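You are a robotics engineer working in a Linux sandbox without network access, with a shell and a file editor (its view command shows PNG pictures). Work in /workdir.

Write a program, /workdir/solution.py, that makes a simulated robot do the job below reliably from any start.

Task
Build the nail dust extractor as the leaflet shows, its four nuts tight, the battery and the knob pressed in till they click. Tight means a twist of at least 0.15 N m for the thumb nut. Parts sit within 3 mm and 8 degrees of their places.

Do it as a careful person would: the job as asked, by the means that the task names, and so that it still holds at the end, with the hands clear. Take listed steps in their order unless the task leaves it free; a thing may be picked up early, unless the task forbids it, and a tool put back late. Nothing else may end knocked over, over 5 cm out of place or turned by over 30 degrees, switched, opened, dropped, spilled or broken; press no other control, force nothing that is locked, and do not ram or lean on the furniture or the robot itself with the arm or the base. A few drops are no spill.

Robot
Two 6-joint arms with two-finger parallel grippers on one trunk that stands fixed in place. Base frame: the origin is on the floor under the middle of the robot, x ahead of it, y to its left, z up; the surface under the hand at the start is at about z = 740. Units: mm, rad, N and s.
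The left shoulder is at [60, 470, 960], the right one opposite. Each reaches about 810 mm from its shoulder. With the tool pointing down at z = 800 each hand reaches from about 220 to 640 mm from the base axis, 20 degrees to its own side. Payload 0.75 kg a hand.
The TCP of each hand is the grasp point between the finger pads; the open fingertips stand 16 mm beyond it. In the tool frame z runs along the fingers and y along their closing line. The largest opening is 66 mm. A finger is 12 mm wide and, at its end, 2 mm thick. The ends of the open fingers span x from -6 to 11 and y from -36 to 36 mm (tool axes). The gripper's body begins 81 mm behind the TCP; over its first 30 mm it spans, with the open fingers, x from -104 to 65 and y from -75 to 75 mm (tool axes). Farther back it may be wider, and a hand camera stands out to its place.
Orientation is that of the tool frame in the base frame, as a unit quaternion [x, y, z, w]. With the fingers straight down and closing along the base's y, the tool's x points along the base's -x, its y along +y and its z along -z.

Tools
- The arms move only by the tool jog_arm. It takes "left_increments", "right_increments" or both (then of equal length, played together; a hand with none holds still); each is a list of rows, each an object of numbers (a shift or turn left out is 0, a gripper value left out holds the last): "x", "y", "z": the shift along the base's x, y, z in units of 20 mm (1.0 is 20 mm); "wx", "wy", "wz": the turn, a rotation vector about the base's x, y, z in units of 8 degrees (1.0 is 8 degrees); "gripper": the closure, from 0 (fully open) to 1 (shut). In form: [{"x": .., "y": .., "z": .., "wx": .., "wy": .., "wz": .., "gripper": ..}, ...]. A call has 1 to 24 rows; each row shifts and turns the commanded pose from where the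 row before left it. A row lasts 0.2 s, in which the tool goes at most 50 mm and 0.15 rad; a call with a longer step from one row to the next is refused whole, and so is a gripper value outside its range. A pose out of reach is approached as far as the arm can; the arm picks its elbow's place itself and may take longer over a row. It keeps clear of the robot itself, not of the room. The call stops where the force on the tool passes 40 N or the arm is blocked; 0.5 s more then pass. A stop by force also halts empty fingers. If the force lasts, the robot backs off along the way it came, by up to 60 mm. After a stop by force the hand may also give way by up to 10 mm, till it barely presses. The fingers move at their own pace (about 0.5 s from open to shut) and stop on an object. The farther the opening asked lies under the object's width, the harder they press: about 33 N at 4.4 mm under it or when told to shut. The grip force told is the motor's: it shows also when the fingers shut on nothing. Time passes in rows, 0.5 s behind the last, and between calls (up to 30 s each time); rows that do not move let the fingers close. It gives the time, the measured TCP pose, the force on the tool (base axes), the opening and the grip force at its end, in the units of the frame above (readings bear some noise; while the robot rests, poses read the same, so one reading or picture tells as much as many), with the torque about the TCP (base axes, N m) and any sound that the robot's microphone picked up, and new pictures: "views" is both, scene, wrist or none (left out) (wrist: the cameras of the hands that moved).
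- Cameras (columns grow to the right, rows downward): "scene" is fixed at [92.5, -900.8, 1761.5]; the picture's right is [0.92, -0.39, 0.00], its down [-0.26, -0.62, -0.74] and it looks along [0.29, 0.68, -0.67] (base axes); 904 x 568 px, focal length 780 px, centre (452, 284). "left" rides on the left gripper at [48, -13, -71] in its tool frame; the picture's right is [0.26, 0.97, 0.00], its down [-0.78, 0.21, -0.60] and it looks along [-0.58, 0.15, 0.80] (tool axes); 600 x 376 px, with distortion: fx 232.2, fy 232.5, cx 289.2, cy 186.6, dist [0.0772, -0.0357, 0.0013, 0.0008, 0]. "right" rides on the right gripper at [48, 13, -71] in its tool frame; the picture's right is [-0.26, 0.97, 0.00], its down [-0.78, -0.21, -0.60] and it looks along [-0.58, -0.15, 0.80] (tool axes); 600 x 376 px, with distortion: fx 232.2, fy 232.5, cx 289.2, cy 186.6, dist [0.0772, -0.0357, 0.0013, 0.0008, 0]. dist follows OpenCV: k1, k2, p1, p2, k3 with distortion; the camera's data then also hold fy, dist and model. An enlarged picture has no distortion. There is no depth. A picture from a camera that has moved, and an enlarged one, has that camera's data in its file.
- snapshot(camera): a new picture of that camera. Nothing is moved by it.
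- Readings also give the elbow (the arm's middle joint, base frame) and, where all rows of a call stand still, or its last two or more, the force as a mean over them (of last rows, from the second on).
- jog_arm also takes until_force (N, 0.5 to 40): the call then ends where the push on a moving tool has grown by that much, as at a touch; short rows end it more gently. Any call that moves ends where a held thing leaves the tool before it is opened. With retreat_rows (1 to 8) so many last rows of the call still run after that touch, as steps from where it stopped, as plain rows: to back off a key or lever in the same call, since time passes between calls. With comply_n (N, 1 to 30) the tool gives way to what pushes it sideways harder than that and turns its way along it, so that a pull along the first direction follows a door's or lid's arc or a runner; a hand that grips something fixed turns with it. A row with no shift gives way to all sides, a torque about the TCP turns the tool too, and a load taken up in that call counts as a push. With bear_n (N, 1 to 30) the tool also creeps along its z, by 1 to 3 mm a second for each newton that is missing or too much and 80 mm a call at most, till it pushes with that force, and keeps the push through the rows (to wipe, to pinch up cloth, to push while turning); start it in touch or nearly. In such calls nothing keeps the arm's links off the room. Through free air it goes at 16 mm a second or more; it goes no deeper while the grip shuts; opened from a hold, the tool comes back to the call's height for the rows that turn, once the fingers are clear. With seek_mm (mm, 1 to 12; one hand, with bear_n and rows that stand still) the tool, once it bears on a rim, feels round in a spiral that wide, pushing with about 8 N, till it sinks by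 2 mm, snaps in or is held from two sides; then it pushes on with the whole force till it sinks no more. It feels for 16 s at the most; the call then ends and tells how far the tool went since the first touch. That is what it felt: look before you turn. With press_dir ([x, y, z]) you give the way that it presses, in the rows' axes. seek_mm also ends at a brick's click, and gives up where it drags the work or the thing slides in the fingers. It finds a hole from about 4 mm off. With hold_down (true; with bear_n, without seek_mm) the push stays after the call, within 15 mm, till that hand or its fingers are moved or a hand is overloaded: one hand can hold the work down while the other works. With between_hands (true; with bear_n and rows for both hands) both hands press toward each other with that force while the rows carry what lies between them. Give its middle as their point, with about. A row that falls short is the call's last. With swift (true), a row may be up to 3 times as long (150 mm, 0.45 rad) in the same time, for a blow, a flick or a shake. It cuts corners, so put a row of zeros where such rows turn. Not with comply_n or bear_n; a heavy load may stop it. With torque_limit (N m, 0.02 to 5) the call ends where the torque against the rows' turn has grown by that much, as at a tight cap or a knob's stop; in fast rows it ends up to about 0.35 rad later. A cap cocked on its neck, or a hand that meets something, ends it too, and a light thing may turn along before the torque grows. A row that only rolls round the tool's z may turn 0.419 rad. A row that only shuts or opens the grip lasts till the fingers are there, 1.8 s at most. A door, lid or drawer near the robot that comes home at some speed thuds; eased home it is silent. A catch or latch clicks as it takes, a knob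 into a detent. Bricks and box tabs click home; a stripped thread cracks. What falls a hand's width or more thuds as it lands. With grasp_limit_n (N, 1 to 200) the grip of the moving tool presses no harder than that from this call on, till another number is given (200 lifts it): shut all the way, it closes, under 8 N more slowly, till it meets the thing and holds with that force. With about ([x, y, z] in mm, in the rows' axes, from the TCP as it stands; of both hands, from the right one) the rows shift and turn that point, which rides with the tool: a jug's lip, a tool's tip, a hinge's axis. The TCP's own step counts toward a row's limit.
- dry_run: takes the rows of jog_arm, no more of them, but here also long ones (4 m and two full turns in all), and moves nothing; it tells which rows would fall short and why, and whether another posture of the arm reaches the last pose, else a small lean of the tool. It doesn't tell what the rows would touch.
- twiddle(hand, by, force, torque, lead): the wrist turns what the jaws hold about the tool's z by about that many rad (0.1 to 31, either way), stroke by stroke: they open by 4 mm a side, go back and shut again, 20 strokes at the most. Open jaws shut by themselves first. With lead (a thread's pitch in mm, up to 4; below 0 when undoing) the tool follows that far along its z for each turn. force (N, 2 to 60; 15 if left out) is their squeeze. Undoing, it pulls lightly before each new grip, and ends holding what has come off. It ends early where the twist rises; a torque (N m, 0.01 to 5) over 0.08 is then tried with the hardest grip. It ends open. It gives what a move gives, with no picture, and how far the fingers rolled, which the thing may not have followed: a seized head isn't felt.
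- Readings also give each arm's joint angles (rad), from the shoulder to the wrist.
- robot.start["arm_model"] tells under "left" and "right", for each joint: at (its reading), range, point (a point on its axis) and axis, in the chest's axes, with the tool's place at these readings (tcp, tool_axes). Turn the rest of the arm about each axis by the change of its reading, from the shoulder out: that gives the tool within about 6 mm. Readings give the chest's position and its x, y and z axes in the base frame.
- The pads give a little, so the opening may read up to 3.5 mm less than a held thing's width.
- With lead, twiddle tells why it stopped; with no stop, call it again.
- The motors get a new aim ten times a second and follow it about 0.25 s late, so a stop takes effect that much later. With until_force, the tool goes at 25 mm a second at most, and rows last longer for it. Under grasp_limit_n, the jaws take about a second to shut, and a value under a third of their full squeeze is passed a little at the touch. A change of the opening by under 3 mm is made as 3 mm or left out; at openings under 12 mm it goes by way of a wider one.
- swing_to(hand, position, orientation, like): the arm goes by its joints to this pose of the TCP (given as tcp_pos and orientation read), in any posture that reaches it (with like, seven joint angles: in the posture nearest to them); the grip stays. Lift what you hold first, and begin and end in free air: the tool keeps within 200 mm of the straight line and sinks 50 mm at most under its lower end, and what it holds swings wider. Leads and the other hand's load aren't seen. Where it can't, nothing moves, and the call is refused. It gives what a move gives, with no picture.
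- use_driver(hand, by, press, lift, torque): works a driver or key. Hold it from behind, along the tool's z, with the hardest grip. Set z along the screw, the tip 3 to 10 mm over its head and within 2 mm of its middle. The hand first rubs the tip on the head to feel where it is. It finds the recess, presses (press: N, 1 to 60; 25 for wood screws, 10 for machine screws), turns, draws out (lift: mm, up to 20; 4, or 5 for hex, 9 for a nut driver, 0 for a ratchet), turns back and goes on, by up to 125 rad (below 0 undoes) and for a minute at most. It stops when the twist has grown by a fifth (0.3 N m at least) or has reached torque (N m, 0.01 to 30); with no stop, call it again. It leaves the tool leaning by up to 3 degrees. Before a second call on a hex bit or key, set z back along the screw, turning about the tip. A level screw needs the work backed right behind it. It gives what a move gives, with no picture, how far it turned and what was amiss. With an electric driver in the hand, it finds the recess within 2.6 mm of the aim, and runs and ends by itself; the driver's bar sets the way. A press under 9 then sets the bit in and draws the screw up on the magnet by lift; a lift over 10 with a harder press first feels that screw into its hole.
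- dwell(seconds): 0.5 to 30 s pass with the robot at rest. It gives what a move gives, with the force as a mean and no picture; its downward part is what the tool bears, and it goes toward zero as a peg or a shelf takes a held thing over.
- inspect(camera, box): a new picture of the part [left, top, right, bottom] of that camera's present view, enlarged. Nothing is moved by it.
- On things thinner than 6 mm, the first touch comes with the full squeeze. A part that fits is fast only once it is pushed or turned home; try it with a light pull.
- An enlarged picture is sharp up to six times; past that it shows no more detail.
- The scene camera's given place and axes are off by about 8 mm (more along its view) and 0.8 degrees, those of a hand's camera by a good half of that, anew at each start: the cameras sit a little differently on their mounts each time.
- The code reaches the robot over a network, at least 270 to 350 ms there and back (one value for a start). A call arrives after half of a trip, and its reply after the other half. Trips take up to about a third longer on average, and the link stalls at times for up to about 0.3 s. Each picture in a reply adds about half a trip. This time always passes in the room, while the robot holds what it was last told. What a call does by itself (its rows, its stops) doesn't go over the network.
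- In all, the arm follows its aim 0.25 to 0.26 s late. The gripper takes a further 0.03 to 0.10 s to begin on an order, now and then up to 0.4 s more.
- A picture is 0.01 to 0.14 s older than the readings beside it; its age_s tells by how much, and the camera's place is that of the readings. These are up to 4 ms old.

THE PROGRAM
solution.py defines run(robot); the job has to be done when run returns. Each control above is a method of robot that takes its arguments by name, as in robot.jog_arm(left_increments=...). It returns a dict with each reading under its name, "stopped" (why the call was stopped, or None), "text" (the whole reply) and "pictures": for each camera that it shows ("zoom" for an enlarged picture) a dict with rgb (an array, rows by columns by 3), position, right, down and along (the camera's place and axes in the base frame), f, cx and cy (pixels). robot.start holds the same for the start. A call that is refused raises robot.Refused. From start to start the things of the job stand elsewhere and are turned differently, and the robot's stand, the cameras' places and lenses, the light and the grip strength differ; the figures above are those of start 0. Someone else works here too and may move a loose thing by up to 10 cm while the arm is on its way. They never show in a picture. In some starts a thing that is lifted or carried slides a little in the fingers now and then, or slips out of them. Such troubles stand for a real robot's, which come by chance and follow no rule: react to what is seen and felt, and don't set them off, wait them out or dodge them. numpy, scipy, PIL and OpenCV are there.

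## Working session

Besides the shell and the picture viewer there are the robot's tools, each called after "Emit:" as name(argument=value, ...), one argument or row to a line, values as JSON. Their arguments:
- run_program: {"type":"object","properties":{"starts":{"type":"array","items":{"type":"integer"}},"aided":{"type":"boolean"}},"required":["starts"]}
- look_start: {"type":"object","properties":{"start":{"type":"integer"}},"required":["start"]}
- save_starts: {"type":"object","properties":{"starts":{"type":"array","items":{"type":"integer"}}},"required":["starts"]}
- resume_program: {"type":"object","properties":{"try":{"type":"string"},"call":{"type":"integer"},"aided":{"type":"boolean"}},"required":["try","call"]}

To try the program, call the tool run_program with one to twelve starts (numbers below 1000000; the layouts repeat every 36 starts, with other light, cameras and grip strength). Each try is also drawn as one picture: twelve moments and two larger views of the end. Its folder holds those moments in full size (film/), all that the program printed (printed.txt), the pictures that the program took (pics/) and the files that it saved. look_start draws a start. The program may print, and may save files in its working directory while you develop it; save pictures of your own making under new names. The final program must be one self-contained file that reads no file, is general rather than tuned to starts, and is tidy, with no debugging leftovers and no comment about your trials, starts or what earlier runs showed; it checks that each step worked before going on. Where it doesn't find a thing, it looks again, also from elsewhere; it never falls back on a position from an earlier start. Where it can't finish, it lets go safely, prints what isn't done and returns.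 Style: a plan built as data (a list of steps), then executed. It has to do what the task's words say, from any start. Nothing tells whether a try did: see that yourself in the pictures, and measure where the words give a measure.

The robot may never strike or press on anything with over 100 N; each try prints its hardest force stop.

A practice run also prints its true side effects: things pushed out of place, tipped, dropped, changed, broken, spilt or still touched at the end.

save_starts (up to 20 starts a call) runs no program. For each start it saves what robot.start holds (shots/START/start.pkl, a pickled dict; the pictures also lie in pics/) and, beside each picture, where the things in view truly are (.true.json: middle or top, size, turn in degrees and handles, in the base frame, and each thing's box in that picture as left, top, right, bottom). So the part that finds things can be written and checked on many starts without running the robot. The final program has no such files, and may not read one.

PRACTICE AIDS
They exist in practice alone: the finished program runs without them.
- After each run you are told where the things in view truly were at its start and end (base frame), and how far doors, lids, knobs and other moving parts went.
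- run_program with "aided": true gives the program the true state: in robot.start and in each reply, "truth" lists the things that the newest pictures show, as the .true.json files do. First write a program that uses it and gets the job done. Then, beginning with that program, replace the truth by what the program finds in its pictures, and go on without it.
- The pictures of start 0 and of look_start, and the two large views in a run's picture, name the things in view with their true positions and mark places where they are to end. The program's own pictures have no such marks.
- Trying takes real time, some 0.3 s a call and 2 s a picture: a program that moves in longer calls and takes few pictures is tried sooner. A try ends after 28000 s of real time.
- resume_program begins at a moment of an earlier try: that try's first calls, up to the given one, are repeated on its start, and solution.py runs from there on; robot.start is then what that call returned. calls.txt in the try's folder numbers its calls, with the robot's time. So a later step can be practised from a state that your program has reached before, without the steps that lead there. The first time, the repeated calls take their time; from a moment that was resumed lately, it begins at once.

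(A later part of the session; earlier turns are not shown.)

```bash
cd /workdir && ls src dev runs && wc -l src/*.py
```

```text
dev:
a1.py
a2.py
a3.py
a4.py
a5.py
a6.py
a7.py
a8.py
a9.py
b1.py
base0.py
build.py
c1.py
c2.py
c3.py
c4.py
cl.py
col.py
d1.py
d2.py
e1.py
e2.py
f3.py
fr.py
fr2.py
g1.py
g2.py
harness.py
i1.py
i2.py
k1.py
k2.py
k3.py
k4.py
k5.py
k6.py
l2.py
lay.py
ld.py
m1.py
m2.py
m3.py
m4.py
m5.py
m6.py
m7.py
map.py
map2.py
mont.py
n1.py
n2.py
off.py
p1.py
p2.py
p3.py
p4.py
p5.py
p6.py
p7.py
p8.py
p9.py
pf.py
plot.py
pt.py
q1.py
r1.py
r2.py
r3.py
r4.py
r5.py
r6.py
rect.py
s1.py
s2.py
s3.py
s4.py
s5.py
tri.py
v1.py
v2.py
vis0.py
w1.py
w2.py
w3.py
w4.py
x_close.py
x_dry.py
x_full.py
x_id.py
x_log.py
x_put.py
x_survey.py
x_sv.py
x_t1.py
x_t2.py
x_t3.py
x_t4.py
x_t5.py
x_t6.py
x_t7.py
x_t8.py
x_t9.py

runs:
003_start0
004_start0
005_start0
005_start1
006_start0
007_start14
007_start2
007_start4
008_start13
008_start4
008_start9
009_start13
009_start9
010_start0
010_start10
010_start13
011_start13
011_start32
012_start15
013_start15
014_start15
015_start15
016_start15
017_start15
018_start15
019_start15
020_start15
021_start15
022_start15
023_start15
024_start15
025_start15
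026_start15
027_start1
027_start2
027_start6
028_start0
028_start1
028_start10
028_start16
028_start19
028_start22
028_start25
028_start26
028_start27
028_start28
028_start3
028_start7
029_start0
029_start1
029_start13
029_start15
029_start5
029_start7
030_start1
030_start13
030_start15
030_start25
031_start10
031_start11
031_start12
031_start13
031_start14
031_start17
031_start2
031_start26
031_start4
031_start6
031_start8
031_start9
032_start17

src:
a_geometry.py
b_arm.py
c_vision.py
d_parts.py
e_calibration.py
f_bench.py
g_survey.py
h_finder.py
i_planner.py
j_worker.py
k_builder.py
   171 src/a_geometry.py
   329 src/b_arm.py
   297 src/c_vision.py
   227 src/d_parts.py
    70 src/e_calibration.py
   149 src/f_bench.py
   138 src/g_survey.py
   164 src/h_finder.py
   389 src/i_planner.py
   193 src/j_worker.py
   272 src/k_builder.py
  2399 total
```

```bash
cd /workdir && cat src/a_geometry.py src/b_arm.py
```

```text
import contextlib
import copy
import functools
import itertools

import cv2
import numpy as np
from scipy.spatial import ConvexHull
from scipy.spatial.transform import Rotation

TABLE = 740.0
UP = np.array([0.0, 0.0, 1.0])


# ---------------------------------------------------------------- geometry

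def spin(vector):
    """Rotation matrix of a rotation vector."""
    return cv2.Rodrigues(np.array(vector, float))[0]


def unspin(matrix):
    """Rotation vector of a rotation matrix."""
    axis = np.array([matrix[2, 1] - matrix[1, 2], matrix[0, 2] - matrix[2, 0], matrix[1, 0] - matrix[0, 1]]) / 2
    sine, cosine = np.linalg.norm(axis), (np.trace(matrix) - 1) / 2
    if cosine < -0.99:
        return Rotation.from_matrix(matrix).as_rotvec()
    return axis * (np.arctan2(sine, cosine) / sine if sine > 1e-9 else 1.0)


def pose(place=(0, 0, 0), axes=None):
    result = np.eye(4)
    result[:3, 3] = place
    if axes is not None:
        result[:3, :3] = axes
    return result


def flat(place, yaw=0.0):
    return pose(place, spin([0, 0, yaw]))


def inverse(a):
    return pose(-a[:3, :3].T @ a[:3, 3], a[:3, :3].T)


def carry(a, points):
    return np.asarray(points) @ a[:3, :3].T + a[:3, 3]


def shifted(a, shift):
    return pose(shift) @ a


def raised(a, height):
    return shifted(a, height * UP)


def nudged(a, twist, pivot):
    """The pose a, turned by twist[3:] about the pivot and shifted by twist[:3]."""
    turn = spin(twist[3:])
    return pose(pivot - turn @ pivot + twist[:3], turn) @ a


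def twist_between(a, b, pivot):
    """The twist about the pivot that takes pose a to pose b."""
    change = b @ inverse(a)
    return np.r_[carry(change, pivot) - pivot, unspin(change[:3, :3])]


def blend(a, b, t):
    turn = unspin(b[:3, :3] @ a[:3, :3].T)
    return pose(a[:3, 3] + t * (b[:3, 3] - a[:3, 3]), spin(t * turn) @ a[:3, :3])


def line_of(a, b, step, turn_step=0.1):
    """Poses along the straight way from a to b, without a."""
    twist = twist_between(a, b, a[:3, 3])
    count = int(max(np.linalg.norm(twist[:3]) / step, np.linalg.norm(twist[3:]) / turn_step)) + 1
    return [blend(a, b, (i + 1) / count) for i in range(count)]


def hand_pose(place, yaw=0.0, lean=0.0):
    """Fingers down, closing across the heading yaw, their tips swung towards that heading by lean."""
    return pose(place, spin([0, 0, yaw]) @ spin([0, -lean, 0]) @ np.diag([-1.0, 1.0, -1.0]))


def yaw_of(a):
    return np.arctan2(a[1, 0], a[0, 0])


def tilt_of(a):
    return np.arccos(np.clip(a[2, 2], -1, 1))


def is_upright(a):
    return tilt_of(a) < 0.38


def is_level(a):
    return abs(a[2, 2]) > 0.93


def wrapped(angle):
    return (angle + np.pi) % (2 * np.pi) - np.pi


def unit(vector):
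    return np.asarray(vector, float) / (np.linalg.norm(vector) + 1e-12)


def heading(vector):
    return np.arctan2(vector[1], vector[0])


def spread(shift, turn):
    """Covariance of a twist with these deviations (mm, degrees), one for all axes or one for each."""
    return np.diag(np.r_[np.broadcast_to(shift, 3), np.radians(np.broadcast_to(turn, 3))] ** 2)


def moved_spread(covariance, offset):
    """A twist's covariance, told about a pivot that lies at this offset from its own."""
    lever = np.eye(6)
    lever[:3, 3:] = np.cross(np.eye(3), offset).T
    return lever @ covariance @ lever.T


def grid(middle, half_x, half_y, step):
    x, y = np.meshgrid(np.arange(-half_x, half_x + 0.1, step), np.arange(-half_y, half_y + 0.1, step))
    return np.c_[x.ravel(), y.ravel(), 0 * x.ravel()] + middle


def compass(count):
    """So many level unit vectors, evenly spread."""
    angles = np.arange(count) * 2 * np.pi / count
    return np.c_[np.cos(angles), np.sin(angles), 0 * angles]


class Solid:
    """A convex body."""

    def __init__(self, corners):
        self.corners = np.array(corners, float)
        planes = np.unique(ConvexHull(self.corners).equations.round(5), axis=0)
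        self.normals, self.levels = planes[:, :3].T, planes[:, 3]

    def distance(self, points):
        return (points @ self.normals + self.levels).max(-1)

    def hides(self, points, eye, grown):
        here, there = points @ self.normals + self.levels - grown, eye @ self.normals + self.levels - grown
        crossing = here / np.where(here == there, 1e-9, here - there)
        enter, leave = np.where(here > 0, crossing, 0).max(-1), np.where(there > 0, crossing, 1).min(-1)
        return (enter < leave) & ~((here > 0) & (there > 0)).any(-1)

    def skin(self, step):
        """Points on its surface, about a step apart."""
        points = []
        for a, b, c in self.corners[ConvexHull(self.corners).simplices]:
            count = int(max(np.linalg.norm([b - a, c - a, c - b], axis=1)) / step * 2) + 1
            points += [a + (i * (b - a) + j * (c - a)) / count for i in range(count + 1) for j in range(count + 1 - i)]
        points = np.array(points)
        return np.vstack([self.corners, points[np.unique(np.floor(points / step), axis=0, return_index=True)[1]]])


def box(xs, ys, zs):
    return Solid(list(itertools.product(xs, ys, zs)))


class Trouble(Exception):
    """Something that didn't work."""


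# ---------------------------------------------------------------- arms

class Chain:
    """Kinematics of one arm: waist, shoulder, elbow, forearm roll, wrist pitch and wrist roll."""
    AXES = np.eye(3)[[2, 1, 1, 2, 1, 2]]
    LINKS = np.array([[0, 0, 0], [59.55, 0, 300], [0, 0, 300], [0, 0, 0], [0, 0, 0], [0, 0, 199.7]])

    def __init__(self, model, chest):
        self.shoulder = carry(chest, model["point"][1])
        self.base = chest[:3, :3]

    def unfold(self, q):
        """The tool's pose, and each joint's axis and place."""
        turn, place = self.base, self.shoulder
        axes, places = np.empty((6, 3)), np.empty((6, 3))
        for j in range(6):
            axes[j], places[j] = turn @ self.AXES[j], place
            turn = turn @ spin(self.AXES[j] * q[j])
            place = place + turn @ self.LINKS[j]
        return pose(place, turn), axes, places

    def forward(self, q):
        return self.unfold(q)[0]

    def jacobian(self, q, point):
        """The twist about a point of the tool that each joint makes."""
        tool, axes, places = self.unfold(q)
        return np.vstack([np.cross(axes, carry(tool, point) - places).T, axes.T])

    def wrist(self, tool):
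        """The wrist's place, from the shoulder."""
        return (carry(tool, -self.LINKS[5]) - self.shoulder) @ self.base

    def solve(self, tool):
        """The elbow-up joint angles for a pose; with a straight elbow if it is too far."""
        wrist = self.wrist(tool)
        upper, fore, stretch = np.linalg.norm([self.LINKS[1], self.LINKS[2], wrist], axis=1)
        cosine = np.clip((stretch ** 2 - upper ** 2 - fore ** 2) / (2 * upper * fore), -1, 1)
        bend, crank = np.arccos(cosine), np.arctan2(*self.LINKS[1, [0, 2]])
        pitch = np.arctan2(np.hypot(*wrist[:2]), wrist[2]) - np.arctan2(fore * np.sin(bend), upper + fore * cosine)
        rest = (self.base @ spin([0, 0, heading(wrist)]) @ spin([0, pitch + bend, 0])).T @ tool[:3, :3]
        return np.array([heading(wrist), pitch - crank, bend + crank,
                         heading(rest[:, 2]), tilt_of(rest), np.arctan2(rest[2, 1], -rest[2, 0])])


def finger_corners(side):
    """Cuts through a shut finger from its tip to its root, in the tool frame."""
    cuts = [(16, (-1, 9), (0, 1.5)), (-34, (-20, 19), (4.3, 23)), (-50, (-26, 28), (5.8, 26.3)), (-81, (-20, 20), (7, 26.5))]
    return [(x, side * y, z) for z, xs, ys in cuts for x in xs for y in ys]


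FINGERS = {side: [Solid(finger_corners(side)[:8]), Solid(finger_corners(side)[4:])] for side in (1, -1)}
FINGER_SKIN = Solid(finger_corners(1)).skin(5)
BODY_SKIN = np.vstack([solid.skin(14) for solid in (
    box((-30, 30), (-76, 76), (-110, -81)),
    Solid([(x, y, z) for x, z in ((55, -59), (67, -72), (57, -86), (42, -72)) for y in (-24, 24)]),
    Solid([(x, y, z) for x, z in ((-104, -81), (-118, -112), (-75, -146), (-66, -100)) for y in (-24, 24)]))]
    + [box((-32, 32), (-35, 35), (-225, -130)).corners])
FINGERTIP = np.array([4.0, 0, 16])


def hand_skin(gap):
    finger = FINGER_SKIN + [0, gap / 2, 0]
    return np.vstack([finger, finger * [1, -1, 1], BODY_SKIN])


class Arm:
    """One arm with its hand. All poses that it takes and gives are true ones, as far as it is calibrated."""
    LOWEST, HIGHEST = np.array([-1.5, -1.0, 0.4, -1.5, 0.3, -2.95]), np.array([1.5, 1.2, 2.8, 1.5, 2.12, 2.95])
    STIFFNESS = np.array([200, 270, 230, 60, 90, 20])  # N m per rad
    EASY_ELBOW = 0.66
    HOVER = np.array([0, -0.018, 0, 0, 0, 0])  # lifts the hand by about a centimetre

    def __init__(self, robot, side):
        start = robot.start
        self.robot, self.side, self.reply = robot, side, start
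        self.chain = Chain(start["arm_model"][side], pose(start["chest position"], np.transpose(start["chest axes"])))
        self.lens = start["pictures"][side]
        self.nominal_mount = inverse(self.read_pose()) @ camera_pose(self.lens)
        self.offsets, self.mount, self.slack = np.zeros(6), np.eye(4), 7.0
        self.command, self.aim = self.read_pose(), self.angles
        self.way, self.trim = np.zeros(6), np.zeros(6)
        self.load, self.grip, self.width = None, None, 0.0
        self.adrift, self.clicked = True, False

    def reading(self, name):
        return self.reply[self.side + "_" + name]

    def read_pose(self):
        return pose(self.reading("tcp_pos"), Rotation.from_quat(self.reading("orientation")).as_matrix())

    @property
    def angles(self):
        return self.chain.solve(self.read_pose())

    @property
    def tool(self):
        return self.chain.forward(self.angles + self.offsets)

    @property
    def target(self):
        """The pose that the tool was last sent to."""
        return self.chain.forward(self.aim + self.offsets)

    @property
    def point(self):
        """The point of the tool that has to be exact: its load's foot, or else its fingertips."""
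        return FINGERTIP if self.load is None else self.grip[:3, 3]

    @property
    def error(self):
        """The twist about that point from where the tool is to where it was sent."""
        tool = self.tool
        return twist_between(tool, self.target, carry(tool, self.point))

    @property
    def gap(self):
        return self.reading("finger_gap")

    @property
    def push(self):
        """The downward force, less the joints' friction on the way down."""
        return self.reading("ft_force")[2] - 3.5

    @property
    def twist(self):
        """The torque against a clockwise turn about the upright, as the wrist's roll tells it."""
        axis = self.read_pose()[:3, 2]
        return np.dot(self.reading("ft_torque"), axis) / axis[2]

    def posture(self, tool):
        """Motor angles that bring the tool to a pose; None if it is out of reach."""
        q = self.chain.solve(tool) - self.offsets
        return q if (q > self.LOWEST).all() and (q < self.HIGHEST).all() else None

    def easy_posture(self, tool):
        """The same, but not with the elbow all but straight, as the arm is then unsteady."""
        q = self.posture(tool)
        return q if q is not None and q[2] > self.EASY_ELBOW else None

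    def reachable(self, tool):
        q = self.posture(tool)
        if q is None:
            raise Trouble("the way is out of the %s arm's reach" % self.side)
        return q

    def lifted(self, tool, level, reach):
        """The pose raised to a level, and drawn in till the wrist is within this reach."""
        tool = raised(tool, max(0, level - tool[2, 3]))
        wrist = self.chain.wrist(tool)
        excess = np.hypot(*wrist[:2]) - np.sqrt(reach ** 2 - wrist[2] ** 2)
        return shifted(tool, -max(0, excess) * self.chain.base @ unit(wrist * [1, 1, 0]))

    def skin(self):
        """Points on the hand and on what it holds, in the tool frame."""
        points = hand_skin(self.gap)
        return points if self.load is None else np.vstack([points, carry(self.grip, self.load.kind.skin)])

    def send(self, commands, **options):
        """Plays these commanded poses as rows."""
        rows = []
        for goal in commands:
            for target in line_of(self.command, goal, 48, 0.14):
                twist = twist_between(self.command, target, self.command[:3, 3])
                values = np.r_[twist[:3] / 20, twist[3:] / np.radians(8)]
                rows.append(dict(zip(("x", "y", "z", "wx", "wy", "wz"), values.tolist())))
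                self.command = target
        for first in range(0, len(rows), 24):
            self.jog(rows[first:first + 24], **options)

    def jog(self, rows, **options):
        self.note(self.robot.jog_arm(**{self.side + "_increments": rows}, **options))

    def note(self, reply):
        self.reply = reply
        self.clicked |= any(sound in str(self.reply.get("heard")) for sound in ("snap", "click"))
        if self.reply["stopped"]:
            self.command, self.aim, self.adrift = self.read_pose(), self.angles, True
            raise Stopped(self.reply["stopped"])

    def lead(self, q):
        """By how much each joint has to be led for its sag and for its friction, the way it last went."""
        out = np.hypot(*self.chain.wrist(self.chain.forward(q))[:2])
        sag, friction = np.array([[0, 2.5 - 0.061 * out, -6, 0, 0, 0], [2, 9.7 + 0.0234 * out, 8, 2, 1, 3]])
        return (sag + self.way * friction) / 1000

    def command_for(self, q):
        self.way = np.clip(self.way + (q - self.aim) / 0.0015, -1, 1)
        self.aim = q
        return self.chain.forward(q + self.lead(q) + self.trim)

    def play(self, postures, hold=1):
        commands = [self.command_for(q) for q in postures]
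        self.send(commands + commands[-1:] * hold)

    def follow(self, poses, hold=1):
        self.play([self.reachable(tool) for tool in poses], hold)

    def slide(self, goal, step=20.0):
        """A straight move."""
        self.follow(line_of(self.target, goal, step))

    def turns_for(self, twist, height):
        """Joint turns for a small twist. The wrist makes the level part, as it has the least friction."""
        joints, axes = ([1, 3, 4, 5], [0, 1, 2, 5]) if height else ([3, 4, 5], [0, 1, 5])
        jacobian, turns = self.chain.jacobian(self.angles + self.offsets, self.point), np.zeros(6)
        turns[joints] = np.linalg.solve(jacobian[np.ix_(axes, joints)], twist[axes])
        return turns

    def correct(self, gain, height=True):
        """Trims the next moves by the present error."""
        most = np.array([0, 0.04, 0, 0.07, 0.04, 0.07])
        self.trim = np.clip(self.trim + gain * self.turns_for(self.error, height), -most, most)

    def deflect(self, turns):
        """Commands the joints off their aim by each of these turns, one after the other."""
        self.send([self.chain.forward(self.aim + self.lead(self.aim) + self.trim + turn) for turn in turns])

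    def wiggle(self, radius):
        """Circles once round the aim, as one feels for a hole."""
        shifts = [*radius * compass(10), radius * compass(1)[0], 0 * UP, 0 * UP]
        self.deflect([self.turns_for(np.r_[shift, 0, 0, 0], False) for shift in shifts])

    def descend(self, goal, tolerance=0.7):
        """Comes down to a pose through what should be free air, more exactly with each stage."""
        height = self.target[2, 3] - goal[2, 3]
        stages = [stage for stage in (28, 14, 9, 5, 2) if stage < height - 3]
        for stage in stages + [0]:
            self.slide(raised(goal, stage), 6)
            if self.push > 10:
                raise Trouble("something is in the way of the %s hand" % self.side)
            if stage:
                self.correct(0.85 if stage == stages[0] else 0.5, stage > 3)
        for _ in range(5):
            error = self.error
            if self.push < 6 and (np.hypot(*error[:2]) > tolerance or abs(error[5]) > tolerance / 75):
                self.correct(0.6, False)
                self.play([self.aim], 0)
        if np.linalg.norm(self.error[:3]) > 9:
            self.adrift = True
            raise Trouble("the %s hand doesn't get where it is sent" % self.side)

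    def dip(self, goal):
        """Comes down to a pose from a hover, by the shoulder alone, and over again while it misses."""
        q = self.reachable(goal)
        for _ in range(4):
            self.play([q + share * self.HOVER for share in (1, 1, 0.5, 0)])
            miss = np.linalg.norm(self.error[:3])
            self.correct(0.6)
            if miss < 2.2:
                break

    def sink(self, height, step, force):
        """Goes straight down step by step; tells whether it got to the height before it pushed with the force."""
        while self.tool[2, 3] > height:
            if self.push > force or self.error[2] < -8 - 2 * force:
                return False
            self.follow([raised(self.target, -min(step, max(1, self.tool[2, 3] - height + 0.5)))])
        return True

    def drag(self, shift):
        """Moves the hand by a shift against a load, which makes the soft arm lag."""
        goal = self.tool[:3, 3] + shift
        while (goal - self.tool[:3, 3]) @ unit(shift) > 2:
            if np.linalg.norm(self.error[:3]) > 40:
                raise Trouble("the %s hand's load doesn't slide" % self.side)
            rest = goal - self.tool[:3, 3]
            self.slide(shifted(self.target, np.r_[min(12, np.linalg.norm(rest)) * unit(rest[:2]), 0.5 * rest[2]]), 4)
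        self.slide(pose(self.tool[:3, 3], self.target[:3, :3]), 4)

    def bear(self, force):
        """Pushes straight down with the fingertips, from the height that they have got to."""
        self.aim = self.reachable(raised(self.target, -max(0, self.error[2])))
        torques = -force * self.chain.jacobian(self.aim + self.offsets, FINGERTIP)[2] / 1000
        self.deflect([torques / self.STIFFNESS] * 2)

    def rise(self, height):
        """Goes straight up, by as much of this height as the reach allows."""
        start = raised(self.target, max(0, -self.error[2]))
        poses = itertools.takewhile(lambda tool: self.posture(tool) is not None, line_of(start, raised(start, height), 7))
        self.play([self.posture(tool) for tool in poses] or [self.aim])

    def relieve(self):
        """Ends the push without lifting."""
        q = self.posture(raised(self.target, max(0, -self.error[2])))
        self.aim = self.aim if q is None else q
        self.play([self.aim], 0)

    def anchor(self):
        """Makes the commanded pose known exactly. Free air only."""
        goal = self.chain.forward(self.aim + self.lead(self.aim))
        with contextlib.suppress(self.robot.Refused):
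            self.note(self.robot.swing_to(hand=self.side, position=goal[:3, 3].tolist(),
                                          orientation=Rotation.from_matrix(goal[:3, :3]).as_quat().tolist(),
                                          like=list(self.reading("joint angles"))))
            self.command, self.adrift = goal, False

    def open_to(self, gap, **options):
        self.jog([{"gripper": float(np.clip(1 - gap / 66, 0, 1))}], **options)

    def camera(self, tool):
        return tool @ self.nominal_mount @ self.mount

    def view_of(self, picture):
        q = self.chain.solve(camera_pose(picture) @ inverse(self.nominal_mount))
        tool = self.chain.forward(q + self.offsets)
        view = View(picture, self.camera(tool))
        view.tool, view.angles = tool, q
        view.covers = [(solid, tool @ pose([0, side * self.gap / 2, 0]), self.slack)
                       for side in (1, -1) for solid in FINGERS[side]]
        view.load, view.grip = self.load, self.grip
        return view

    def look(self):
        return self.view_of(self.robot.snapshot(camera=self.side)["pictures"][self.side])

    def zoom(self, points, margin=6):
        """An enlarged picture of the place that these points span."""
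        pixels = View(self.lens, self.camera(self.tool)).project(np.asarray(points, float))
        size = np.array(self.lens["rgb"].shape[1::-1])
        low, high = np.clip(pixels.min(0) - margin, 0, size - 30), np.clip(pixels.max(0) + margin, 30, size)
        box_ = [int(value) for value in (*low, *np.maximum(high, low + 30))]
        return self.view_of(self.robot.inspect(camera=self.side, box=box_)["pictures"]["zoom"])


class Stopped(Trouble):
    """A move that the robot cut short."""
```

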